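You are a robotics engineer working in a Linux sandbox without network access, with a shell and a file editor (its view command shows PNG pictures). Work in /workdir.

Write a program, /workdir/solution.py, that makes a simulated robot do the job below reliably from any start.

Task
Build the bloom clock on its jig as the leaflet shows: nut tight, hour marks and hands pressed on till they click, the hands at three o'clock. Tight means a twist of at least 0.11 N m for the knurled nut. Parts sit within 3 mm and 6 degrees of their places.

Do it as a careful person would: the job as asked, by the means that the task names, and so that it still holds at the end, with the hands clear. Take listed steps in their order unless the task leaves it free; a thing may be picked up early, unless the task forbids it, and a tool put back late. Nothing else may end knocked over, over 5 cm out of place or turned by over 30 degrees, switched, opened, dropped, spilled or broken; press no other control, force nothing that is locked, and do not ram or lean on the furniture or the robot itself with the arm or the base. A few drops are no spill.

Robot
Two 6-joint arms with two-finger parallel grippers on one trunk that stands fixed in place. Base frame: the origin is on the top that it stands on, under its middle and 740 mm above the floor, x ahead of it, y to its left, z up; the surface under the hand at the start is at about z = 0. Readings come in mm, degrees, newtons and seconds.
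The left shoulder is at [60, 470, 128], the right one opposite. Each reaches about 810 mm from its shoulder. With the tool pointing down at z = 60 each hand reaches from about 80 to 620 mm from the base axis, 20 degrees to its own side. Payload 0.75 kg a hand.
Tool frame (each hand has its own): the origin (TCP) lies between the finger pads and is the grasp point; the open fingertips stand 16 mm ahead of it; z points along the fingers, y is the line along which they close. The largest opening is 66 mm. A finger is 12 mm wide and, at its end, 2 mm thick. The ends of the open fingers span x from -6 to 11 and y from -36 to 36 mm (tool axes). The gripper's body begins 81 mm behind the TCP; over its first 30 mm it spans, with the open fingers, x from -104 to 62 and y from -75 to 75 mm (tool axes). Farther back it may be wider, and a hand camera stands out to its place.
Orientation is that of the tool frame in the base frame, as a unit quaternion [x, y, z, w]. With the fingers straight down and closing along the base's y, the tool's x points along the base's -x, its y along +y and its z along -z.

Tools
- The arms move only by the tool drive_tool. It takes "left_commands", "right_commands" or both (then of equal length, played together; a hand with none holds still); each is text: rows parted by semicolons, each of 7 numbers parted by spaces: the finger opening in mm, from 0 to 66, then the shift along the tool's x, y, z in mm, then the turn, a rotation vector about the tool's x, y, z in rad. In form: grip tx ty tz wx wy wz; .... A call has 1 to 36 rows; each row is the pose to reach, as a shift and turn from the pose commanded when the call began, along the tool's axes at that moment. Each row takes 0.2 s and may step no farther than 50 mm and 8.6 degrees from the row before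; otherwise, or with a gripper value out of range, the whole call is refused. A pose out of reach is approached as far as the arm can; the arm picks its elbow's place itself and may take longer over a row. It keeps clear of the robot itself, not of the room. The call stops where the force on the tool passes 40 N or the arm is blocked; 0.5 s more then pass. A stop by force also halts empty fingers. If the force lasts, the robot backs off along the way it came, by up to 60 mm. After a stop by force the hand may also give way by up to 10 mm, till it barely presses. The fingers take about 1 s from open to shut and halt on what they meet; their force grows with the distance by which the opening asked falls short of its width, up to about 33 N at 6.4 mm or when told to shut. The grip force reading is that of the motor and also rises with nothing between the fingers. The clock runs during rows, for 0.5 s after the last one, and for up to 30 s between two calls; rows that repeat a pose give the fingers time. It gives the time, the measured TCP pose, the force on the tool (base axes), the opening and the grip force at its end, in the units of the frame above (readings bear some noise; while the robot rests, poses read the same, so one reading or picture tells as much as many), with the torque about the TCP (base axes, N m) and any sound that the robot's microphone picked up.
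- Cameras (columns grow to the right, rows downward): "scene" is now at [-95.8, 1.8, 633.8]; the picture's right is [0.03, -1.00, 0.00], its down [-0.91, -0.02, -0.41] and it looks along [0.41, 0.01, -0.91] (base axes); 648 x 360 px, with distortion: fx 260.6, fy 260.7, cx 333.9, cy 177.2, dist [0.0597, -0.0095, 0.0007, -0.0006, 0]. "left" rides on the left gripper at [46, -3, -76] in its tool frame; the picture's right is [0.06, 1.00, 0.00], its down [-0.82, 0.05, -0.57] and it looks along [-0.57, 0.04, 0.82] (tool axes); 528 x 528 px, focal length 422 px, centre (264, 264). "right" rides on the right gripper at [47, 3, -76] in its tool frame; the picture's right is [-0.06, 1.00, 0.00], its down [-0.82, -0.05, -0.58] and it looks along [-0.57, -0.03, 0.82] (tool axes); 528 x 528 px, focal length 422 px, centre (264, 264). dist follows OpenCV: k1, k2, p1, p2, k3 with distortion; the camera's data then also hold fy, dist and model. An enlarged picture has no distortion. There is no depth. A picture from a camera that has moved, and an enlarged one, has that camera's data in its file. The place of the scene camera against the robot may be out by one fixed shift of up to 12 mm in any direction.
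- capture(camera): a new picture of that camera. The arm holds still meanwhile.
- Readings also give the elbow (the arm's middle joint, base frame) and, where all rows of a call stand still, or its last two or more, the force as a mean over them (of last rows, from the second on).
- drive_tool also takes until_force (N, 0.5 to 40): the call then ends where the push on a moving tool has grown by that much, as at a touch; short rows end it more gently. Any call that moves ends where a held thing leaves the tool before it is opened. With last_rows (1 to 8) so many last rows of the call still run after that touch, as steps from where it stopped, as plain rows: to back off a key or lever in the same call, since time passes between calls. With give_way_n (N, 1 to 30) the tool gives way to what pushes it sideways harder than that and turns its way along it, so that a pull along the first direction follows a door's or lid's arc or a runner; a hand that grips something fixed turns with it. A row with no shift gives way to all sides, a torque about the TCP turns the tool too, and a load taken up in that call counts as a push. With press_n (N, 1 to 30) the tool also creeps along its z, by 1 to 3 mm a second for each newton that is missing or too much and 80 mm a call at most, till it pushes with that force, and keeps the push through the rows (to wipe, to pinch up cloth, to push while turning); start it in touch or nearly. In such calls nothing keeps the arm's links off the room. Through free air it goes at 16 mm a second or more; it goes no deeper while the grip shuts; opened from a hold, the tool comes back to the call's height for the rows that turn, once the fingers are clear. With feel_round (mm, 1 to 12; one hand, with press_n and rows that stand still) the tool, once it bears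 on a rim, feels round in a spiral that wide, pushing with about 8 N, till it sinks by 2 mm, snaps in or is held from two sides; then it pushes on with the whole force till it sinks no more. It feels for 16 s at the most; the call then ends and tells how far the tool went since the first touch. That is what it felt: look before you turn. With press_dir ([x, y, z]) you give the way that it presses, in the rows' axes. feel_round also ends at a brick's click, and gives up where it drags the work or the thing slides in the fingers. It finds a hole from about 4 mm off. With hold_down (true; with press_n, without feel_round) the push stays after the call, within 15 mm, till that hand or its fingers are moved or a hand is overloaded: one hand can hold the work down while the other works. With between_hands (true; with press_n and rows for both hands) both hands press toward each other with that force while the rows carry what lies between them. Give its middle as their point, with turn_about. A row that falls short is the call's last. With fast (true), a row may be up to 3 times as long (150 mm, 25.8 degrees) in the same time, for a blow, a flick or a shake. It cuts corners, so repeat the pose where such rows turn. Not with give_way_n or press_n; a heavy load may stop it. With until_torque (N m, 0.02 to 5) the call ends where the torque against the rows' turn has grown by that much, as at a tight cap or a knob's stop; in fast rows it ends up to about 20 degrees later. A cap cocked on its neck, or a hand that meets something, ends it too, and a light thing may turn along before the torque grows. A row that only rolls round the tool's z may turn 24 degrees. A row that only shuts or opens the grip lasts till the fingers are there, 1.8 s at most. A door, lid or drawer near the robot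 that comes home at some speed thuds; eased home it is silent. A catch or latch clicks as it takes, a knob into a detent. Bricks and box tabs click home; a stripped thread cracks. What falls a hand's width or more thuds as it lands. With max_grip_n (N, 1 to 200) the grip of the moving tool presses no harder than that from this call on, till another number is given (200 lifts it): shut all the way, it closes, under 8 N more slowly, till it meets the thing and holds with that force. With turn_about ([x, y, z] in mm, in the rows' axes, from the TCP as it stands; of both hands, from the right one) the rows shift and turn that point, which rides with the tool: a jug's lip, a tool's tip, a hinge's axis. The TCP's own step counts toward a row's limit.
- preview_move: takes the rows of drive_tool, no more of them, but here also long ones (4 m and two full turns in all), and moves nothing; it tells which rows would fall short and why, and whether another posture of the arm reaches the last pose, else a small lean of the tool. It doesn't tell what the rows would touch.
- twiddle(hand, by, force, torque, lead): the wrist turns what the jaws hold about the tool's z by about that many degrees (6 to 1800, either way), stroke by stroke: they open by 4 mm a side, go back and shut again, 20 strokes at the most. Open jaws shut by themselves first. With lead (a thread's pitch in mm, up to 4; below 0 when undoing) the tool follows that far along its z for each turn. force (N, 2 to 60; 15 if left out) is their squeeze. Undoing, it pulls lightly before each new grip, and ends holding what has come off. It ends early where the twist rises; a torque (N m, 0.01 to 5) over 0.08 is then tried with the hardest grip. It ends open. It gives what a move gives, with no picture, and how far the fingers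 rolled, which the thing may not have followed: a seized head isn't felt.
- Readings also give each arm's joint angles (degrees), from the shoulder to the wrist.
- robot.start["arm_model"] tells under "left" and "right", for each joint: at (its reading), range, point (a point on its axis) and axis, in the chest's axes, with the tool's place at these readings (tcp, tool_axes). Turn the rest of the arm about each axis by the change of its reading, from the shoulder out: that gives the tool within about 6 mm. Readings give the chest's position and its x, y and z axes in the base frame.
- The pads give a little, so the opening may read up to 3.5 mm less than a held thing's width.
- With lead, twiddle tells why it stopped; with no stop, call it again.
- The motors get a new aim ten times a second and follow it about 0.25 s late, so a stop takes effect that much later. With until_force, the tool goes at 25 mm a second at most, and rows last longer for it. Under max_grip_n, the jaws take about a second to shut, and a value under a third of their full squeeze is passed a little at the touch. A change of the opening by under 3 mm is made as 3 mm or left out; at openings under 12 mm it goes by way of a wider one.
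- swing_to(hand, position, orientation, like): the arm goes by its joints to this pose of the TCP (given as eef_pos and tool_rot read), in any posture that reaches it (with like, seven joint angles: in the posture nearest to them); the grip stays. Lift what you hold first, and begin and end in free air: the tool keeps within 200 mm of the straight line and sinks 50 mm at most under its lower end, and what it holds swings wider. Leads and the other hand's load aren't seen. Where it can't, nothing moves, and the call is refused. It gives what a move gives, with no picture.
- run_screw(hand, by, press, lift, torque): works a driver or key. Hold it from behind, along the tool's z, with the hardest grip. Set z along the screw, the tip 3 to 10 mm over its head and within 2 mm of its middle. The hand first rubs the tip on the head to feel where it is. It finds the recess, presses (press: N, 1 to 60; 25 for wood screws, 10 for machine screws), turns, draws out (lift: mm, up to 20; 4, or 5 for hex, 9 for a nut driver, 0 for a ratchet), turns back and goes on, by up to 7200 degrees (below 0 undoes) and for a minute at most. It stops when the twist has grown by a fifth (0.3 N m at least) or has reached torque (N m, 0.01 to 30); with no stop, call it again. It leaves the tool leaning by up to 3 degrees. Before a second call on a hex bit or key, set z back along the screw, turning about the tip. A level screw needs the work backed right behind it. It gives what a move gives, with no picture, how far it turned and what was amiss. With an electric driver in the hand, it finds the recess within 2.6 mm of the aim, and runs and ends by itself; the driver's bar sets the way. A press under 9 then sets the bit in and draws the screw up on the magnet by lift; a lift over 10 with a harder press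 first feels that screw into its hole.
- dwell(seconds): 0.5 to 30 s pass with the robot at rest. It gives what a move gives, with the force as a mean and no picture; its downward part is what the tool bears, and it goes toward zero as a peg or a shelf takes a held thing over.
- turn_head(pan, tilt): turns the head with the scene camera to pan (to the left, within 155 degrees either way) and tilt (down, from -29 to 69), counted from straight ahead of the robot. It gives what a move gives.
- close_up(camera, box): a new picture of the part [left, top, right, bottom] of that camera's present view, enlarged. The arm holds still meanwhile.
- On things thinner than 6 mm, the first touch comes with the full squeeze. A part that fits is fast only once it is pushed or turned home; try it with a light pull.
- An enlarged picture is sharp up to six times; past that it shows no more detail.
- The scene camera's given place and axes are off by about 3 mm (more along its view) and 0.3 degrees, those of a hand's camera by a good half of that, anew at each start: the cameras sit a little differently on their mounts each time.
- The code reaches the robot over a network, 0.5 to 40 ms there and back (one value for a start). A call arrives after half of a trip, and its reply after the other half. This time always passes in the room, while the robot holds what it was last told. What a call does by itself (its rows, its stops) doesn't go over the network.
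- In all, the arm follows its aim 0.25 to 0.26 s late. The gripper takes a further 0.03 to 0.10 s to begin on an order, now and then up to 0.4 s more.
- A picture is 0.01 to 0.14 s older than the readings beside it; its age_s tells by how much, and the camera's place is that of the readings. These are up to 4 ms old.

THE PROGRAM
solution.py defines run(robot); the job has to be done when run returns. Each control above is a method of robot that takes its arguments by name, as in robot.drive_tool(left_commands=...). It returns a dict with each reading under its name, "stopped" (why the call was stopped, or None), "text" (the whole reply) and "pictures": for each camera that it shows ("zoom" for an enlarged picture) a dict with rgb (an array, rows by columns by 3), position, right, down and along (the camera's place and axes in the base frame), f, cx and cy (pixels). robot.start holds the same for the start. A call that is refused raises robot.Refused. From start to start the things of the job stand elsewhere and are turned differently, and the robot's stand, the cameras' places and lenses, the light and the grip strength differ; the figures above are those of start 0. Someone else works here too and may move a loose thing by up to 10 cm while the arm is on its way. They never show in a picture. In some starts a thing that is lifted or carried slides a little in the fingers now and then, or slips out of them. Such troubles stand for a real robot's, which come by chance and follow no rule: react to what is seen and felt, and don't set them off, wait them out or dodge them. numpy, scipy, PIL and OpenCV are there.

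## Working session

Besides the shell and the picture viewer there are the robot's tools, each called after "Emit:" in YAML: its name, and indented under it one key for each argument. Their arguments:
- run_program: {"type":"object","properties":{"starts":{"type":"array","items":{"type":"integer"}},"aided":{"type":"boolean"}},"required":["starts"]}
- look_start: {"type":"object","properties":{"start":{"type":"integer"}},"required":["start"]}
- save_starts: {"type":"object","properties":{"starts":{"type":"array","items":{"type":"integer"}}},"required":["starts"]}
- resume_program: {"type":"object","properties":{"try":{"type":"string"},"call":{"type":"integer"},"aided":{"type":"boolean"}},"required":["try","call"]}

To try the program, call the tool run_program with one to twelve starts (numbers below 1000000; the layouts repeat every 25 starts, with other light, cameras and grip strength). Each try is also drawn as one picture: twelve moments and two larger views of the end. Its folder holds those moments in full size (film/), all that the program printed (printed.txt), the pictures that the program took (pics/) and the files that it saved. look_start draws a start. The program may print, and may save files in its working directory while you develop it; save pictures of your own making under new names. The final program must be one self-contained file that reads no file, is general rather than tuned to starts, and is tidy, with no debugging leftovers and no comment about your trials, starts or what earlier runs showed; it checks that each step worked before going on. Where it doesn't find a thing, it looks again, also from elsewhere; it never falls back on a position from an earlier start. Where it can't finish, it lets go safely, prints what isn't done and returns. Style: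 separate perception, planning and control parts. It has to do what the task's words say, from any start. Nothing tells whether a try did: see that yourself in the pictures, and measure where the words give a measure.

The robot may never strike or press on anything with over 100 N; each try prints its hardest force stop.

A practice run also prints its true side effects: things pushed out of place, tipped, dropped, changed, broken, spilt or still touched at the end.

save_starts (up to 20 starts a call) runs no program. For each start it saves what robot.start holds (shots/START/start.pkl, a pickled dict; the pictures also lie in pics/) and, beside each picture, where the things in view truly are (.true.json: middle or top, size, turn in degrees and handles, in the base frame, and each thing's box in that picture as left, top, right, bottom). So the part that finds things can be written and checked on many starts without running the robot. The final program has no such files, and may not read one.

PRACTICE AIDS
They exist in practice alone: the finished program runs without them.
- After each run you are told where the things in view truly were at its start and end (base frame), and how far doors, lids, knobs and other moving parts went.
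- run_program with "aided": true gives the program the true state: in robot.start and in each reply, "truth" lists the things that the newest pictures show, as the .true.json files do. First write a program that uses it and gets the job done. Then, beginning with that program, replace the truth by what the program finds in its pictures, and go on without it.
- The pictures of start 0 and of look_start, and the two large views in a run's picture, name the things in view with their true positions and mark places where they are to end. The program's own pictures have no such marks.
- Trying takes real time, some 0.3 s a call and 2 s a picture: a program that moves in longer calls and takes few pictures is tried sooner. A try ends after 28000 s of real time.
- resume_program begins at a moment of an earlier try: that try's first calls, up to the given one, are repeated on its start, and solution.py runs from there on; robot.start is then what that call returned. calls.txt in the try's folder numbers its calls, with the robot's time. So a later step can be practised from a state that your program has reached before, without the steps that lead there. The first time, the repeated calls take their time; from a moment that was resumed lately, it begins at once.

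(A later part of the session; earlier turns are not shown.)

View /workdir/tmp/a.png

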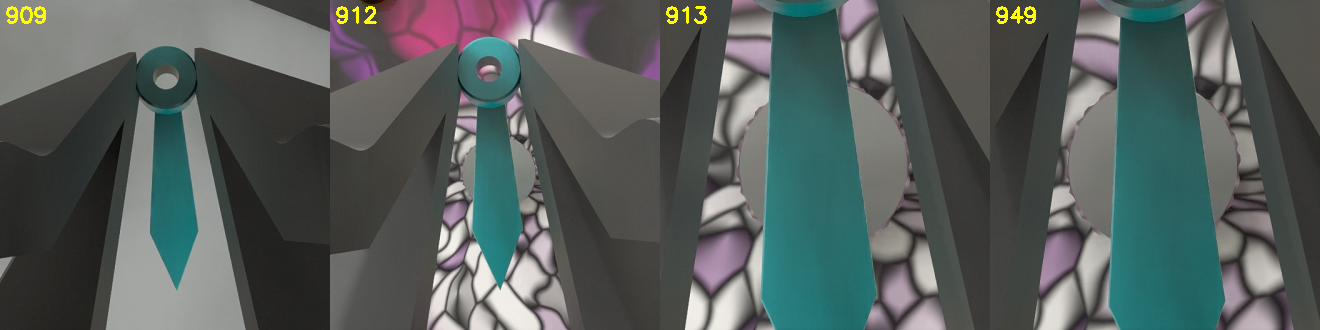

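```bash
cd /workdir; cmp solution.py tmp/final_068.py && echo same; ls src; wc -l src/*; cat build.sh final.sh; cat src/s_job.py
```

```text
same
a_head.py
b_dims.py
c_geometry.py
d_view.py
d_zedges.py
e_face.py
f_survey.py
g_close.py
j_calibration.py
k_bench.py
l_plan.py
l_transfer.py
l_zface.py
m_arm.py
n_cameras.py
p_rig.py
q_hand.py
r_pair.py
s_job.py
t_run.py
    16 src/a_head.py
    91 src/b_dims.py
   200 src/c_geometry.py
   196 src/d_view.py
   123 src/d_zedges.py
    99 src/e_face.py
   151 src/f_survey.py
   304 src/g_close.py
    71 src/j_calibration.py
   179 src/k_bench.py
   206 src/l_plan.py
   203 src/l_transfer.py
    44 src/l_zface.py
   224 src/m_arm.py
    57 src/n_cameras.py
   141 src/p_rig.py
   285 src/q_hand.py
    93 src/r_pair.py
   314 src/s_job.py
    37 src/t_run.py
  3034 total
#!/bin/bash
# build.sh [extra.py]: src/*.py (+ an experiment) -> solution.py
cd /workdir; cat src/*.py $@ > solution.py; python3 -m py_compile solution.py
#!/bin/bash
# the final file: src without the development lines
cd /workdir
cat src/*.py | grep -v '^ *\(trace(\|LOG\|shares = \[round\|shares.append\|checkpoint(\)' | python3 -c "
import sys,re
s=sys.stdin.read()
s=re.sub(r'\n+(# ={20,}\n# [^\n]+\n# ={20,})',r'\n\n\n\1',s)
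sys.stdout.write(s)" > solution.py; python3 -m py_compile solution.py


# ======================================================================================
# The job
# ======================================================================================

class Supply:
    """Finds the loose parts and gets them into the right hand."""

    def __init__(self, rig, hands):
        self.rig, self.bench, self.hands, self.hand = rig, rig.bench, hands, hands[0]

    @property
    def eye(self):
        return self.rig.cameras.present("scene").eye

    def examined(self, part):
        """A loose part as it is known from a close look; None if nothing is made out there."""
        if self.bench.is_examined(part):
            return part
        hand = self.hand if flat_distance(part.frame[:3, 3], self.hand.arm.base[:3, 3]) < 660 else self.hands[1]
        found = hand.examine(part)
        self.bench.replace(part, found)
        return found

    def surveyed(self, kind):
        """What the scene camera takes for parts of a kind; what seems to be of another size comes last."""
        self.rig.survey()
        return sorted((part for part in self.bench.loose if family(part.kind) == family(kind)), key=lambda part: part.kind != kind)

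    def searched(self, kind):
        """What the hands' cameras, going over the bench, take for further parts of a kind."""
        for y, x in product((-200, -380, -20, 160, -520), (150, 330, 480)):
            hand = self.hands[y > 100]
            if hand.look_at(np.array([x, y, 70.0]), 240, best_pitch=30):
                view = overhead([self.rig.cameras.whole(hand.side)], BENCH_LOW, BENCH_HIGH, 1.5)
                found = [part for part in find_parts(view, self.bench) if family(part.kind) == family(kind)]
                trace("search", None, None, at=[x, y], n=len(found))
                yield from (part for part in found if flat_distance(part.frame[:3, 3], view.eye) < view.eye[2]
                            and not any(same_part(part, known) for known in self.bench.loose))

    def relay(self, part, seats):
        """Lays a part that can't go straight to a seat where it can; tells whether that was possible."""
        stops = plan_stopovers(self.bench, self.eye, self.hand.arm.base, part.kind, seats, [part])
        for hand in self.hands:
            if hand.pick(part, plan_grasps(self.bench.solids([part]), hand.arm.base, part, stops, final=False)):
                hand.measure_held()
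                hand.set_down(stops)
                return True
        return False

    def move_aside(self, part):
        """Takes a part in any way and lays it on a free spot, as upright as may be; tells whether that was possible."""
        for hand in self.hands:
            if hand.pick(part, plan_rough_grasps(self.bench.solids([part]), hand.arm.base, part)):
                trace("aside", None, None, p=part.frame[:3, 3], axis=part.frame[:3, 2])
                self.put_away(hand)
                return True
        return False

    def make_room(self, part):
        """Moves an awkward part aside, or else one of its neighbours; tells whether that was possible."""
        near = sorted(self.bench.loose, key=lambda other: flat_distance(middle_of(other), middle_of(part)))
        near = (self.examined(other) for other in near if flat_distance(middle_of(other), middle_of(part)) < 75)
        return any(other is not None and self.move_aside(other) for other in near)

    def take(self, kind, seats):
        """Picks a part up, or else lays one more handily."""
        for look in (self.surveyed, self.surveyed, self.searched):
            awkward = []
            for part in map(self.examined, look(kind)):
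                if part is not None and part.kind == kind:
                    if self.hand.pick(part, plan_grasps(self.bench.solids([part]), self.hand.arm.base, part, seats)):
                        self.hand.measure_held()
                        return
                    awkward.append(part)
                    trace("awkward", None, None, p=part.frame[:3, 3], axis=part.frame[:3, 2])
                    if look == self.searched:
                        break
            if any(self.relay(part, seats) for part in awkward) or any(self.make_room(part) for part in awkward):
                return
        raise Trouble(f"no {kind} can be taken")

    def bring(self, kind, seats):
        """Gets a part into the hand and over one of some seats, and tells which."""
        hand = self.hand
        for _ in range(8):
            if hand.held is None:
                self.take(kind, seats)
            if hand.held is not None and hand.held.kind == kind and hand.seat_among(seats) is not None:
                seat = hand.hover(seats)
                if hand.measure_held():
                    return seat
            elif hand.held is not None:
                self.put_away(hand)
        raise Trouble(f"the {kind} can't be brought to its place")

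    def put_away(self, hand):
        """Lays a held part on a free spot: so that it stays, best of all upright, or else tipped as far upright as may be."""
        things = self.bench.things()
        seats = [(tilt_of(part.frame) / 15, part.frame) for part in ways_to_rest(hand.held.kind, things, self.eye)]
        if hand.seat_among(seats) is None:
            seats = [(upset(part), part.frame) for part in ways_to_tip(hand.held, things, self.eye)]
        hand.set_down(seats)

    def empty_hands(self):
        for hand in self.hands:
            if hand.held is not None:
                self.put_away(hand)

    def recover(self):
        for hand in self.hands:
            hand.recover()
            if hand.held is not None:
                try:
                    hand.measure_held()
                except Trouble:
                    self.put_away(hand)
            if hand.held is not None and hand is not self.hand:
                self.put_away(hand)


class Job:
    """The steps of the leaflet. Each can be begun anew after a mishap."""

    def __init__(self, robot):
        self.rig = Rig(robot)
        self.bench, self.cameras = self.rig.bench, self.rig.cameras
        self.hand, self.pair = Hand(self.rig, "right"), Pair(self.rig)
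        self.supply = Supply(self.rig, [self.hand, Hand(self.rig, "left")])
        self.movement = None
        self.tight = False
        self.clicks = None  # how many had been heard before a part was set in that is not home yet

    def steps(self):
        marks = [(f"{size} {number + 1}", partial(self.fit_mark, size))
                 for size in ("large mark", "small mark") for number in range(HOUR_SIZE.count(size))]
        return [("finding the kit", self.find_kit), ("movement", self.fit_movement),
                ("washer", self.fit_washer), ("face", self.fit_face), ("nut", self.fit_nut),
                ("screwing the nut down", partial(self.screw_nut, 1.4)), ("tightening the nut", self.tighten_nut),
                ("measuring the face", self.measure_face), *marks, ("hour hand", partial(self.fit_hand, "hour hand", 3)),
                ("minute hand", partial(self.fit_hand, "minute hand", 12)), ("looking the clock over", self.look_over)]

    def recover(self):
        self.pair.recover()
        self.supply.recover()

    def find_kit(self):
        """Surveys the bench, and measures the jig closely."""
        bench = self.bench
        self.rig.set_up()
        if not self.hand.look_at(apply(bench.jig, 52 * UP), 200):
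            raise Trouble("there is no place from which to look at the jig")
        view = self.hand.close_view(apply(bench.jig, 30 * UP), 110)
        jig, share, _ = fit_outline([view], jig_outline, bench.jig, (2, 2, 0.5, 0, 0, 1), (3, 1.5, 0.8, 0.4))
        trace("jig", view, jig, d=jig[:3, 3] - bench.jig[:3, 3], share=share)
        if share < 0.5:
            raise Trouble("the jig is not where it was seen")
        bench.jig = jig

    def bring_to_shaft(self, kind, turn):
        """Lets a part down over the movement's shaft; gives its seat."""
        seat = self.supply.bring(kind, [(0, pose(apply(self.movement, SEAT_HEIGHT[kind] * UP), turn))])
        self.movement = locate_shaft(self.hand.close_view(apply(self.movement, 38 * UP), 20), self.movement, SEAT_HEIGHT[kind])
        seat = pose(apply(self.movement, SEAT_HEIGHT[kind] * UP), seat[:3, :3])
        self.hand.lower(seat)
        return seat

    def leave(self, seat, within):
        """Lets go of a part that is not pressed on, and makes sure that it lies in its seat."""
        part = Part(self.hand.let_go().kind, seat)
        view = self.hand.view_of(part, 6)
        seen = measure_part(view, [part], 4)
        trace("left", view, seen, part=part)
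        if seen is None or flat_distance(seen.frame[:3, 3], seat[:3, 3]) > within:
            raise Trouble(f"the {part.kind} does not lie in its place")
        self.bench.fitted.append(seen)

    def fit_movement(self):
        seat = self.supply.bring("movement", [(0, pose([*self.bench.jig[:2, 3], NEST_FLOOR], self.bench.jig[:3, :3]))])
        self.hand.lower(seat)
        self.leave(seat, 2.5)
        self.movement = self.bench.fitted[-1].frame

    def fit_washer(self):
        self.leave(self.bring_to_shaft("washer", np.eye(3)), 2.5)

    def fit_face(self):
        pair, bench = self.pair, self.bench
        self.rig.survey()
        self.rig.find_face()
        shaft = locate_shaft(self.cameras.close("scene", apply(self.movement, 35 * UP), 30), self.movement, FACE_HEIGHT - NEST_FLOOR)
        seat = pose([*shaft[:2, 3], FACE_HEIGHT], bench.jig[:3, :3])
        pair.take(seat)
        pair.lift(FACE_HEIGHT + 60)
        pair.bring_to(shifted(seat, 60 * UP), 5, 20)
        pair.bring_to(shifted(seat, 32 * UP), 0.8)
        pair.bring_to(shifted(seat, 17.5 * UP), 0.5, 4)
        pair.carry(shifted(seat, -1.5 * UP), 3)
        pair.let_go()
        pair.look()
        bench.face = pair.face
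        if np.linalg.norm(pair.face[:3, 3] - seat[:3, 3]) > 2.5 or turn_size(inverse(seat) @ pair.face) > 3.5:
            raise Trouble("the face does not lie in its place")
        bench.face = pose([*pair.face[:2, 3], FACE_HEIGHT], rot_z(heading(pair.face[:3, 0])))

    def fit_nut(self):
        self.leave(shifted(self.bring_to_shaft("nut", np.eye(3)), LOOSE_HEIGHT["nut"] * UP), 3.0)

    def screw_nut(self, gap=-np.inf):
        """Screws the nut down till it is tight, or till no more than a gap is left under it."""
        hand, fitted, seat = self.hand, self.bench.fitted, self.movement @ pose(SEAT_HEIGHT["nut"] * UP)
        hand.stand_over(fitted[-1], -150)
        for _ in range(14):
            fitted[-1], self.tight = hand.turn_nut(fitted[-1], seat)
            if self.tight or fitted[-1].frame[2, 3] < seat[2, 3] + gap:
                hand.draw_back()
                return
        raise Trouble("the nut does not come down")

    def square_face(self):
        """Turns the face square on its shaft, with the nut eased if it is tight."""
        hand, pair, bench = self.hand, self.pair, self.bench
        if self.tight:
            hand.stand_over(bench.fitted[-1], 90)
            bench.fitted[-1], self.tight = hand.undo_nut(bench.fitted[-1]), False
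            hand.draw_back()
            self.rig.find_face()
        seat = pose(bench.face[:3, 3], bench.jig[:3, :3])
        pair.take(seat, deepest=-1.0)
        pair.bring_to(seat, 1.0)
        pair.let_go()

    def tighten_nut(self):
        """Tightens the nut on the face, which has to be square before and after."""
        for _ in range(8):
            self.rig.find_face()
            trace("square", None, None, yaw=heading(self.bench.face[:3, 0]) - heading(self.bench.jig[:3, 0]))
            if angle_between(self.bench.face[:3, 0], self.bench.jig[:3, 0]) > (3.0 if self.tight else 2.0):
                self.square_face()
            elif self.tight:
                return
            else:
                self.screw_nut()
        raise Trouble("the face can't be fixed square")

    def measure_face(self):
        """Measures the face anew now that it is fixed, and the arm against it."""
        self.rig.make_way()
        self.rig.calibrate_scene([FACE_HEIGHT])
        self.rig.calibrate(self.hand.arm, 5)
        trace("face", None, None, p=self.bench.face[:3, 3], yaw=heading(self.bench.face[:3, 0]), m=self.movement[:3, 3])
        self.movement = pose([*self.bench.face[:2, 3], NEST_FLOOR], self.movement[:3, :3])

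    def set_in(self, seat, clicks):
        """Presses the held part into its seat, as hard as the grip allows, and lets go of it."""
        hand = self.hand
        try:
            hand.press_in(seat, clicks)
        except Stopped:
            if hand.height_over(seat) > 3:
                raise
        trace("pushed", None, None, off=hand.part.frame[:3, 3] - seat[:3, 3], clicks=self.rig.link.clicks - clicks)
        self.bench.fitted.append(Part(hand.held.kind, seat))
        self.clicks = clicks
        hand.let_go(pressed=True)

    def press_home(self):
        """Presses from above on the part that was set in last, if it has not clicked yet or has come out again."""
        hand, part = self.hand, self.bench.fitted[-1]
        if self.rig.link.clicks <= self.clicks:
            seen = hand.see_seated(part)
            if seen is None or off_the_hour(seen, part.frame) > 2.5:
                self.bench.fitted.pop()
                self.clicks = None
                if seen is not None:
                    hand.pick(seen, plan_grasps(self.bench.solids(), hand.arm.base, seen, [(0, part.frame)]))
                raise Trouble(f"the {part.kind} has not stayed in its place")
            hand.tap(seen, self.clicks)
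        if self.rig.link.clicks <= self.clicks:
            raise Trouble(f"the {part.kind} does not click")
        self.clicks = None

    def fit_mark(self, size):
        if self.clicks is None:
            face = self.bench.face
            holes = {hour: face @ pose(HOUR_HOLES[hour] - MARK_PIN * UP) for hour in range(12) if HOUR_SIZE[hour] == size}
            free = [hole for hole in holes.values() if not any(same_part(Part(size, hole), part) for part in self.bench.fitted)]
            seat = self.supply.bring(size, [(0, hole) for hole in free])
            hour = min(holes, key=lambda hour: flat_distance(holes[hour][:3, 3], seat[:3, 3]))
            hole = locate_hole(self.hand.close_view(apply(face, HOUR_HOLES[hour]), 14), face, hour)
            trace("hole", None, None, hour=hour, d=hole - apply(face, HOUR_HOLES[hour]), pitch=angle_between(self.hand.held.frame[:3, 2], -UP))
            seat, clicks = pose(hole - MARK_PIN * UP, seat[:3, :3]), self.rig.link.clicks
            self.hand.lower(seat)
            self.set_in(seat, clicks)
        self.press_home()

    def fit_hand(self, kind, hour):
        if self.clicks is None:
            twelve, clicks = heading(self.bench.face[:3, 0] + self.bench.jig[:3, 0]), self.rig.link.clicks
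            self.set_in(self.bring_to_shaft(kind, rot_z(twelve - 30 * hour)), clicks)
        self.press_home()

    def look_over(self):
        """Takes both arms clear, and makes sure that each mark and each hand is to be seen in its place."""
        self.rig.make_way()
        view = self.cameras.close("scene", self.bench.face[:3, 3], 105)
        for part in (part for part in self.bench.fitted if part.kind in PRESSED):
            seen = measure_seated(view, part)
            trace("over", view if part is self.bench.fitted[-1] else None, seen, part=part)
            seen = seen or self.hand.see_seated(part)
            if seen is None or off_the_hour(seen, part.frame) > 5:
                raise Trouble(f"a {part.kind} is not to be seen in its place")
        self.rig.make_way()
```

```bash
cd /workdir; cat src/l_transfer.py; cat tmp/ed.py | head -20; cat sub.py
```

```text
# ======================================================================================
# Planning: grasps and transfers
# ======================================================================================

# How a part is to be taken: the tool's pose in the part's frame, and the fingers' opening on the way in.
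Grasp = namedtuple("Grasp", "tool opening")
HOVER = 28.0
RELEASE = 8.0
# The ways in which a hand can lean to tip a part over.
TIPPINGS = [tool_turn(0, pitch) @ rot_x(roll) for pitch in range(-42, 50, 7) for roll in (-42, -33, 0, 33, 42)]


def round_corners(part):
    """Points on the edges of a part's round pieces."""
    return apply(part.frame, np.concatenate(bodies_of(part.kind)[:len(PIECES[part.kind])]))


def width_of(held):
    """How wide a part in the tool frame is between the fingers."""
    return np.ptp(round_corners(held)[:, 1])


def squared(held):
    """A round part in the tool frame, turned about its axis so that its y lies across the fingers."""
    if held.kind not in ROUND:
        return held
    return Part(held.kind, held.frame @ pose(rotation=rot_z(heading(held.frame[1]) - 90)))


def spins_of(frame):
    """The turns about a levelled frame's axis at which the fingers close about level."""
    return range(0, 360, 15) if abs(frame[2, 2]) > 0.8 else (0, 180)


def equivalents(kind, frame):
    """The frames in which a part would sit the same."""
    spins = spins_of(frame) if kind in ROUND else range(0, 360, 90 if kind == "movement" else 360)
    return [frame @ pose(rotation=rot_z(spin)) for spin in spins]


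def tool_on(kind, spin, pitch):
    """The tool's pose in a part's frame, with the fingertips as far down its sides as they may be."""
    grip, turn, slant = GRIPS[kind], tool_turn(spin, pitch), wrap(pitch, 180)
    if abs(slant) > 62:
        return pose(grip.middle * UP - turn @ (FINGERTIPS - 2 * UP), turn)
    aside = -2.6 if kind == "nut" and pitch == 0 else np.clip(-slant / 22, -2, 2)
    beyond = grip.middle - grip.lowest - (5 - abs(aside)) * abs(np.sin(np.radians(slant)))
    return pose((grip.middle + beyond * np.sign(turn[2, 2])) * UP - turn @ (FINGERTIPS + [aside, 0, 0]), turn)


def approach(tool):
    """The poses by which a hand comes to a grasp and leaves it."""
    return [backed(tool, distance) for distance in (0, 10, HOVER)] + [shifted(tool, HOVER * UP)]


def lifted(base, tool):
    """Where a hand rises to with what it has taken: straight up, but back the way it came beside the arm's own base."""
    return backed(tool, HOVER) if flat_distance(tool[:3, 3], base[:3, 3]) < 150 else shifted(tool, HOVER * UP)


def hover_over(tool, rise):
    """A pose this much higher, and shifted so that the hand's camera sees past what it holds."""
    sight = tool[:3, :3] @ SIGHT
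    away = unit(tool[:3, 0] * [-1, -1, 0])
    return shifted(tool, rise * UP + 21 * sight[2] ** 2 * away * (1 if sight @ away > -0.1 else -1))


def pose_cost(base, tool):
    """How awkward a tool pose is; infinite if it can't be had."""
    lean = angle_between(tool[:3, 2], -UP)
    joints = posture(base, tool) if lean < 61 else None
    return np.inf if joints is None else strain(joints) + (lean / 25) ** 2


def sight_cost(kind, spin):
    """A clock hand is best held with its blade aslant toward the camera, where it shows and hides nothing."""
    aslant = abs(wrap(spin))
    return 0 if kind not in BLADE_LENGTH or 105 <= aslant <= 150 else 2 if aslant in (0, 90) else np.inf


def room_cost(solids, base, tools, opening):
    """How cramped the first of some poses is; infinite if the hand can't be at each of them."""
    postures = [posture(base, tool) for tool in (shifted(tools[0], 5 * UP), *tools)]
    if any(joints is None for joints in postures):
        return np.inf
    if any(clearance(solids, base, joints, opening + 2, None, 1) < 0.5 for joints in postures[1:]):
        return np.inf
    return 4 - clearance(solids, base, postures[0], opening + 12, None, 4)


def plan_seating(solids, base, held, seats, slack=0.0):
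    """Of the seats, listed with a cost each, the best one for a part that is held so, and its whole cost."""
    back = inverse(held.frame)

    def room(seat):
        tool = shifted(seat @ back, slack * UP)
        tools = [tool, backed(tool, HOVER / 2), backed(tool, HOVER), hover_over(tool, 20 + GATES[held.kind][0][0])]
        return room_cost(solids, base, tools, width_of(held) + RELEASE)

    options = [(cost + pose_cost(base, frame @ back), frame) for cost, seat in seats for frame in equivalents(held.kind, seat)]
    return cheapest(by_cost(options, room))


def plan_grasps(solids, base, part, seats, final=True):
    """Ways to take a part, with their costs, so that it can be brought to one of the seats, final ones or not."""
    kind, frame = part
    steep = kind in MARKS and (tilt_of(frame) > 15 or any(tilt_of(seat) > 15 for _, seat in seats))
    pitches = range(-175, 181, 5) if steep else {sense * pitch for pitch in (0, 10, 18, 25, 32, 39, 46) for sense in (-1, 1)}
    seatings = {}

    def rest_of_cost(option):
        spin, pitch, opening = option
        key = (pitch, 0 if kind in ROUND else spin)
        if key not in seatings:
            seatings[key] = plan_seating(solids, base, Part(kind, inverse(tool_on(kind, key[1], pitch))), seats)[0]
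        if seatings[key] == np.inf:
            return np.inf
        return seatings[key] + room_cost(solids, base, approach(frame @ tool_on(kind, spin, pitch)), opening)

    poses = [(pose_cost(base, frame @ tool_on(kind, spin, pitch)) + (sight_cost(kind, spin) if final else 0), spin, pitch)
             for spin in spins_of(frame) for pitch in pitches]
    options = [(cost + extra, (spin, pitch, GRIPS[kind].width + gap))
               for cost, spin, pitch in poses for gap, extra in ((12, 0), (6, 2))]
    return ((cost, Grasp(tool_on(kind, spin, pitch), opening)) for cost, (spin, pitch, opening) in by_cost(options, rest_of_cost))


def upset(part):
    """How far a part that is let go so is from coming to stand upright."""
    fall = middle_of(part)[2] - corners_of(part)[:, 2].min()
    return tilt_of(part.frame) / 3 + fall / 2 + 20 * part.frame[2, 0] ** 4 * (part.kind in BLADE_LENGTH)


def plan_rough_grasps(solids, base, part):
    """Any holds on a part for which there is room, with their costs; those by which it can be tipped upright come first."""
    corners, options = round_corners(part), []
    for yaw, pitch in product(range(0, 360, 10), (0, -15, 15, -30, 30, -41, 41, 48)):
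        turn = tool_turn(yaw, pitch)
        across = (corners - middle_of(part)) @ turn[:, 1]
        tips = middle_of(part) + turn[:, 1] * (across.max() + across.min()) / 2
        tips[2] = corners[:, 2].min() + 0.3 * np.ptp(corners[:, 2]) + 4 * abs(np.sin(np.radians(pitch)))
        askew = abs(wrap(angle_between(turn[:, 1], part.frame[:3, 2]), 90))
        cost = askew / 2 + min(upset(Part(part.kind, pose(rotation=tipping @ turn.T) @ part.frame)) for tipping in TIPPINGS)
        for aside, gap in product((0, -2.5, 2.5, -4.5, 4.5), (9, 4.5)):
            tool = pose(tips - turn @ (FINGERTIPS + [aside, 0, 0]), turn)
            grasp = Grasp(inverse(part.frame) @ tool, np.ptp(across) + gap)
            options.append((cost + pose_cost(base, tool) + abs(aside) - gap / 3, grasp))
    solids = solids + part_solids(part)[len(PIECES[part.kind]):]
    return by_cost(options, lambda grasp: room_cost(solids, base, approach(part.frame @ grasp.tool), grasp.opening))


def plan_tap(solids, base, top, opening):
    """The tool pose that sets the corners of both fingertips on a point."""
    tools = [pose(top - turn @ FINGER_CORNER, turn) for turn in (tool_turn(yaw, 8) for yaw in range(0, 360, 15))]
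    options = [(pose_cost(base, tool), tool) for tool in tools]
    _, tool = cheapest(by_cost(options, lambda tool: room_cost(solids, base, approach(tool), opening)))
    if tool is None:
        raise Trouble("there is no room to press from above")
    return tool


def free_spots(things, eye, count):
    """Places on the table, well apart, that are roomy, handy for the right arm and in the scene camera's sight."""
    points = np.array(list(product(range(130, 471, 20), range(-430, 31, 20), [10.0])))
    points = points[np.linalg.norm((points - SHOULDER["right"])[:, :2], axis=1) > 250]
    room = np.min([thing.distance(points) for thing in things], 0)
    worth = np.minimum(room, 110) - 0.15 * np.abs(np.linalg.norm((points - SHOULDER["right"])[:, :2], axis=1) - 340)
    spots = []
    for index in np.argsort(-worth):
        apart = all(flat_distance(points[index], spot) > 90 for spot in spots)
        if len(spots) < count and apart and room[index] > 35 and in_sight(things, eye, points[index], 8):
            spots.append(points[index] * [1, 1, 0])
    if not spots:
        raise Trouble("there is no free spot on the table")
    return spots


def ways_to_lay(kind, turns, height, things, eye):
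    """A part with each of some turns, this high over each free spot of the table where it has room."""
    parts = [resting(kind, spot, height, turn) for spot in free_spots(things, eye, 3) for turn in turns]
    points = np.concatenate([part_balls(part)[:, :3] for part in parts])
    gaps = np.min([thing.distance(points) for thing in things], 0).reshape(len(parts), -1).min(1)
    return [part for part, gap in zip(parts, gaps) if gap > 10]


def ways_to_rest(kind, things, eye):
    """Ways to lay a part on the table so that it stays."""
    turns = [rot_z(way) for way in range(0, 360, 45 if kind in BLADE_LENGTH else 360)]
    return ways_to_lay(kind, turns + [rot_z(way) @ rot_y(90) for way in range(0, 360, 45) if kind in MARKS], 0, things, eye)


def ways_to_tip(held, things, eye):
    """Ways to let go of a part, as it is held, just over the table."""
    turns = [rot_z(way) @ tipping @ held.frame[:3, :3] for way in range(0, 360, 45) for tipping in TIPPINGS]
    return ways_to_lay(held.kind, turns, 1.5, things, eye)


def plan_stopovers(bench, eye, base, kind, seats, without=()):
    """Ways to lay a part on the table from which an arm can take it on to one of the seats, with a cost each."""
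    solids, parts = bench.solids(without), ways_to_rest(kind, bench.things(without), eye)
    stops = [(cheapest(plan_grasps(solids, base, part, seats))[0], part.frame) for part in parts]
    return [(cost, frame) for cost, frame in stops if cost < np.inf]
from sub import *
sub('q_hand','''            if height < 1.2:
                arm.drive([arm.bearing_down(1.0)])''','''            if height < LOOSE_HEIGHT["nut"] / 2:
                arm.drive([arm.bearing_down(1.0)])''')
sub('q_hand','''        """Gives the nut one stroke, and the final twist if it comes down on the face; gives it and whether it is tight."""
''','''        """Gives the nut one stroke, and gives it and whether it is tight.

        If it stops low on its thread, it is on the face and gets the final twist; if high, it binds and is turned back.
        """
''')
def sub(f,a,b,n=1):
    f=f if '/' in f else 'src/'+f+'.py'
    s=open(f).read(); assert a in s,(f,a); open(f,'w').write(s.replace(a,b) if n==0 else s.replace(a,b,n))
def between(f,a,b,new):
    f=f if '/' in f else 'src/'+f+'.py'
    s=open(f).read(); i=s.index(a); j=s.index(b,i) if b else len(s); open(f,'w').write(s[:i]+new+s[j:])
```

```bash
cd /workdir; cat src/q_hand.py; cat src/t_run.py
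```

```text
# ======================================================================================
# Control: taking and placing parts with one hand
# ======================================================================================

class Hand:
    """Picks parts up and sets them down, measuring them with its own camera on the way."""

    def __init__(self, rig, side):
        self.rig, self.side, self.arm, self.bench = rig, side, rig.arms[side], rig.bench
        self.held = None

    @property
    def part(self):
        """The held part in the base frame."""
        return Part(self.held.kind, self.arm.tool @ self.held.frame)

    def hold(self, part):
        self.held = squared(Part(part.kind, inverse(self.arm.tool) @ part.frame))

    def height_over(self, seat):
        return self.part.frame[2, 3] - seat[2, 3]

    def travel(self, joints):
        self.rig.make_way(self.arm)
        self.rig.travel(self.arm, joints, self.held)

    def close_view(self, point, radius):
        view = self.rig.cameras.close(self.side, point, radius)
        for body in bodies_of(self.held.kind) if self.held is not None else ():
            view.cover(apply(self.part.frame, body))
        return view

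    def view_of(self, part, spare):
        centre = centre_of(part)
        return self.rig.cameras.close(self.side, centre, np.linalg.norm(corners_of(part) - centre, axis=1).max() + spare)

    def come_to(self, tool, opening):
        """Brings the hand to a pose; tells whether there is a way."""
        self.arm.grip = opening
        try:
            self.travel(posture(self.arm.base, tool))
        except NoWay:
            return False
        return True

    def look_at(self, point, distance, avoid=(), best_pitch=0):
        """Brings the camera to where it sees a point; tells whether there is such a place."""
        looks = (tool for _, tool in plan_looks(self.bench.solids(), self.arm.base, point, distance, 50, avoid, best_pitch))
        return any(self.come_to(tool, 50.0) for tool in islice(filter(self.arm.reaches, looks), 3))

    def examine(self, part):
        """How a loose part lies, as seen from near by; None if it is not made out. What is fitted does not count."""
        sights, views, found = [], [], None
        while found is None and len(views) < 2 and self.look_at(centre_of(part), 185, sights):
            sights.append(self.arm.tool[:3, :3] @ SIGHT)
            views.append(self.view_of(part, 12))
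            for other in self.bench.fitted:
                if other.kind in MARKS and flat_distance(middle_of(other), middle_of(part)) < 60:
                    views[-1].paint_over(corners_of(other), (100, 100, 100), int(views[-1].scale(middle_of(other))))
            found = measure_loose(views, part)
            trace("examine", views[-1], found, part=part)
        return None if found is None or self.bench.is_fitted(found) else found

    def pick(self, part, grasps):
        """Takes a part by the first of some grasps that can be had, and lifts it clear; tells whether there was one."""
        arm = self.arm
        grasps = islice((grasp for _, grasp in grasps if arm.reaches(part.frame @ grasp.tool)), 3)
        grasp = next((grasp for grasp in grasps if self.come_to(backed(part.frame @ grasp.tool, HOVER), grasp.opening)), None)
        if grasp is None:
            return False
        view = self.view_of(part, 6)
        seen = measure_again(view, part)
        trace("hover", view, seen, part=part, lean=angle_between(arm.tool[:3, 2], -UP), pitch=angle_between(grasp.tool[:3, 2], -UP))
        self.bench.replace(part, None)
        if seen is None:
            raise Trouble(f"the {part.kind} is no longer where it was")
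        tool = seen.frame @ grasp.tool
        arm.slide(backed(tool, 3))
        arm.settle(FINGERTIPS, apply(tool, FINGERTIPS), 0.45, (-0.7, 0.7), tool[:3, 2])
        self.hold(seen)
        arm.set_grip(0, GRIPS[part.kind].squeeze)
        trace("gripped", None, None, opening=arm.opening, off=apply(inverse(tool) @ arm.tool, FINGERTIPS) - FINGERTIPS)
        arm.slide(lifted(arm.base, arm.tool))
        return True

    def measure_held(self):
        """Finds out how the part lies between the fingers; tells whether that is about as was thought."""
        part = self.part
        if not -4.5 < self.arm.opening - width_of(self.held) < 2:
            raise Trouble(f"the {part.kind} is not between the fingers")
        view = self.view_of(part, 8)
        seen = measure_in_fingers(view, part, self.arm.tool[:3, 1])
        trace("held", view, seen, part=part)
        if seen is None:
            raise Trouble(f"the {part.kind} has slipped")
        self.hold(seen)
        change = inverse(part.frame) @ self.part.frame
        return np.linalg.norm(change[:3, 3]) < 2 and turn_size(change) < 4

    def seat_among(self, seats):
        """The best of some seats for the part as it is held, if it can be brought to any."""
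        return plan_seating(self.bench.solids(), self.arm.base, self.held, seats, 0.8)[1]

    def hover(self, seats):
        """Carries the part to over the best of some seats, and tells which that is."""
        seat = self.seat_among(seats)
        if seat is None:
            raise Trouble(f"the {self.held.kind} can't be brought to its place as it is held")
        self.travel(posture(self.arm.base, hover_over(seat @ inverse(self.held.frame), GATES[self.held.kind][0][0] + 14)))
        return seat

    def set_down(self, seats):
        """Lays the part on the table."""
        seat = self.hover(seats)
        with suppress(Trouble):
            self.measure_held()
        self.arm.slide(shifted(seat @ inverse(self.held.frame), 4 * UP))
        self.arm.sink(max(self.height_over(seat), 0))
        part = self.let_go()
        self.bench.loose.append(resting(part.kind, middle_of(part), 0, part.frame[:3, :3]))

    def lower(self, seat):
        """Threads the part into or onto what takes it, and lets it down as far as it goes without force."""
        arm, kind = self.arm, self.held.kind
        # What the camera judges least well is how far away a thing is, so further tries aim beyond and short.
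        for beyond in (0.0, 0.6, -0.6):
            goal = shifted(seat, beyond * unit(arm.tool[:3, :3] @ SIGHT * [1, 1, 0]))
            for height, within in GATES[kind]:
                if self.height_over(seat) > height or height == GATES[kind][-1][0]:
                    arm.slide(shifted(goal @ inverse(self.held.frame), (height + 3) * UP))
                    arm.settle(self.held.frame[:3, 3], goal[:3, 3] + height * UP, within, (0.6, 6))
            if self.ease_in(seat):
                return
            arm.slide(shifted(arm.tool, 4 * UP))
            if not self.measure_held():
                break
        raise Trouble(f"the {kind} does not go into its place")

    def ease_in(self, seat):
        """Lets the part down by short steps, and shakes it where it sticks; tells whether it has gone in."""
        kind, shakes = self.held.kind, [0.9, 0.5]
        gate, rest, clicks = GATES[kind][-1][0], LOOSE_HEIGHT[kind], self.rig.link.clicks
        for _ in range(10):
            before = self.height_over(seat)
            step = before - max(min(before, gate) - 5, rest - 1.5)
            self.arm.sink(step)
            trace("sunk", None, None, off=self.part.frame[:3, 3] - seat[:3, 3])
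            if kind in PRESSED and self.rig.link.clicks > clicks:
                return True
            if flat_distance(self.part.frame[:3, 3], seat[:3, 3]) > 2.2:
                return False
            if self.height_over(seat) < rest + 1.3:
                return True
            if self.height_over(seat) > before - step + 2.2:
                if not shakes:
                    break
                self.arm.shake(shakes.pop())
        return kind in PRESSED and self.height_over(seat) < gate - 2.4

    def press_in(self, seat, clicks):
        """Presses the held part down, no harder than it takes to hear one more click than so many.

        A clock hand can't be turned once it has clicked, so it is pressed only while the fingers hold it true.
        """
        kind = self.held.kind
        for force in (10, 15, 20):
            if self.rig.link.clicks > clicks or kind in BLADE_LENGTH and self.height_over(seat) < -1:
                return
            if kind in BLADE_LENGTH:
                self.measure_held()
                if off_the_hour(self.part, seat) > 2:
                    raise Trouble(f"the {kind} has turned in the fingers")
            self.arm.push(self.held.frame[:3, 3], force, 2.0)

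    def tap(self, part, clicks):
        """Presses with the fingertips on the top of a part that is not held."""
        arm, top = self.arm, apply(part.frame, height_of(part.kind) * UP)
        arm.grip = 7.0 if part.kind in BORE else 2.0
        tool = plan_tap(self.bench.solids(self.bench.fitted[-1:]), arm.base, top, arm.grip)
        self.travel(posture(arm.base, shifted(tool, HOVER * UP)))
        arm.slide(shifted(tool, 4 * UP))
        arm.settle(FINGER_CORNER, top, 0.5, (0.6, 8))
        arm.sink(apply(arm.tool, FINGER_CORNER)[2] - top[2] + 1)
        trace("tap", None, None, off=apply(arm.tool, FINGER_CORNER) - top, opening=arm.opening)
        for force in (15, 22, 28):
            if self.rig.link.clicks <= clicks:
                arm.push(FINGER_CORNER, force, 2.0)
        arm.slide(shifted(arm.tool, HOVER * UP))

    def see_seated(self, part):
        """A part that should be in its seat, as it is seen from near by; None if it is not there."""
        sights, seen = [], None
        while seen is None and len(sights) < 3 and self.look_at(middle_of(part), 170, sights):
            sights.append(self.arm.tool[:3, :3] @ SIGHT)
            view = self.view_of(part, 8)
            seen = measure_seated(view, part)
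            trace("seated", view, seen, part=part)
        return seen

    def let_go(self, pressed=False):
        """Opens the fingers and draws back; gives the part as it was left.

        A part that is pressed in is let go while the hand still bears on it, so that it is not pulled out again.
        """
        part, width, self.held = self.part, width_of(self.held), None
        if not pressed:
            self.arm.relax()
        self.arm.set_grip(min(max(self.arm.opening, width) + RELEASE, WIDE_OPEN))
        self.draw_back()
        return part

    def stand_over(self, nut, roll):
        """Brings the open fingers, straight down, to over the nut."""
        arm, point = self.arm, nut.frame[:3, 3]
        joints = posture(arm.base, pose(point + (HOVER + FINGERTIP_Z) * UP, tool_turn(heading(point - arm.base[:3, 3]))))
        arm.grip = GRIPS["nut"].width + RELEASE
        self.travel(joints if joints is None else np.r_[joints[:5], roll])

    def draw_back(self):
        self.arm.slide(backed(self.arm.tool, HOVER))

    def grip_nut(self, nut, roll):
        """Takes hold of the nut on its thread, with the wrist at a roll; gives the nut as it is seen."""
        arm = self.arm
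        arm.roll_to(roll)
        view = self.view_of(nut, 6)
        seen = measure_part(view, [nut], 4, 1.0, held=True)
        trace("nut", view, seen, part=nut)
        if seen is None:
            raise Trouble("the nut is not to be seen on its thread")
        tips = seen.frame[:3, 3] + 3.5 * UP
        if np.linalg.norm(apply(arm.tool, FINGERTIP_Z * UP) - tips) > 5:
            arm.slide(pose(tips + (FINGERTIP_Z + 2) * UP, arm.tool[:3, :3]))
        arm.settle(FINGERTIP_Z * UP, tips, 0.5, (-0.8, 0.8), UP)
        arm.set_grip(0)
        return seen

    def turn_nut(self, nut, seat):
        """Gives the nut one stroke, and gives it and whether it is tight.

        If it stops low on its thread, it is on the face and gets the final twist; if high, it binds and is turned back.
        """
        arm, tight = self.arm, False
        nut = self.grip_nut(nut, -150)
        place, (*stance, begun) = arm.tool[:3, 3], arm.joints
        arm.drive([arm.bearing_down(1.5)])
        try:
            arm.roll_to(150, until_torque=0.07)
        except Stopped:
            # A hand that gives way after a stop takes the clock along, which then has to be set back.
            if np.linalg.norm(arm.tool[:3, 3] - place) > 2.5:
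                arm.follow([np.r_[stance, arm.joints[5]]], 3)
                trace("set back", None, None, off=arm.tool[:3, 3] - place)
            height = nut.frame[2, 3] - seat[2, 3] - (arm.joints[5] - begun) / 360 * THREAD_PITCH
            trace("met", None, None, h=height)
            if height < LOOSE_HEIGHT["nut"] / 2:
                arm.drive([arm.bearing_down(1.0)])
                tight = arm.twist(NUT_TWIST) > 0.85 * NUT_TWIST
            else:
                arm.roll_to(max(arm.aim[5] - 120, -165))
        return self.release_nut(nut, arm.joints[5] - begun), tight

    def undo_nut(self, nut):
        """Undoes the nut by half a turn, and gives it as it then sits."""
        nut = self.grip_nut(nut, 90)
        self.arm.roll_to(-90)
        return self.release_nut(nut, -180)

    def release_nut(self, nut, turned):
        self.arm.relax()
        self.arm.set_grip(GRIPS["nut"].width + RELEASE)
        return Part("nut", shifted(nut.frame, -turned / 360 * THREAD_PITCH * UP))

    def recover(self):
        """Gets clear after a mishap, and finds out whether anything is still between the fingers."""
        arm = self.arm
        if self.held is None and arm.grip == 0:
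            arm.set_grip(min(arm.opening + RELEASE + 3, WIDE_OPEN))
        if arm.tool[2, 3] < 150:
            arm.follow([raised(arm.base, arm.joints, arm.tool[2, 3] + 45)], 10)
        if self.held is not None and arm.opening < 2:
            self.held = None
            arm.set_grip(30)


TRIES = 8


def worked(name, action):
    """Does something, and tells whether it went through; prints what went wrong."""
    try:
        action()
    except (Trouble, ArithmeticError, LookupError, RuntimeError, TypeError, ValueError, cv2.error) as trouble:
        print(f"{name}: {trouble}")
        trace("TROUBLE", None, None, why=why(trouble))
        return False
    return True


def carried_out(job, name, step):
    """Tries a step till it is done, getting clear after each mishap; tells whether it is done."""
    for _ in range(TRIES):
        if worked(name, step):
            checkpoint(name)
            return True
        any(worked("getting clear", job.recover) for _ in range(3))
    return False


def run(robot):
    job = Job(robot)
    steps = job.steps()
    while steps and carried_out(job, *steps[0]):
        steps.pop(0)
    if steps:
        worked("letting go", job.supply.empty_hands)
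        worked("parking", job.rig.make_way)
        print("Not done:", ", ".join(name for name, _ in steps))
    else:
        print("The clock is built.")
```

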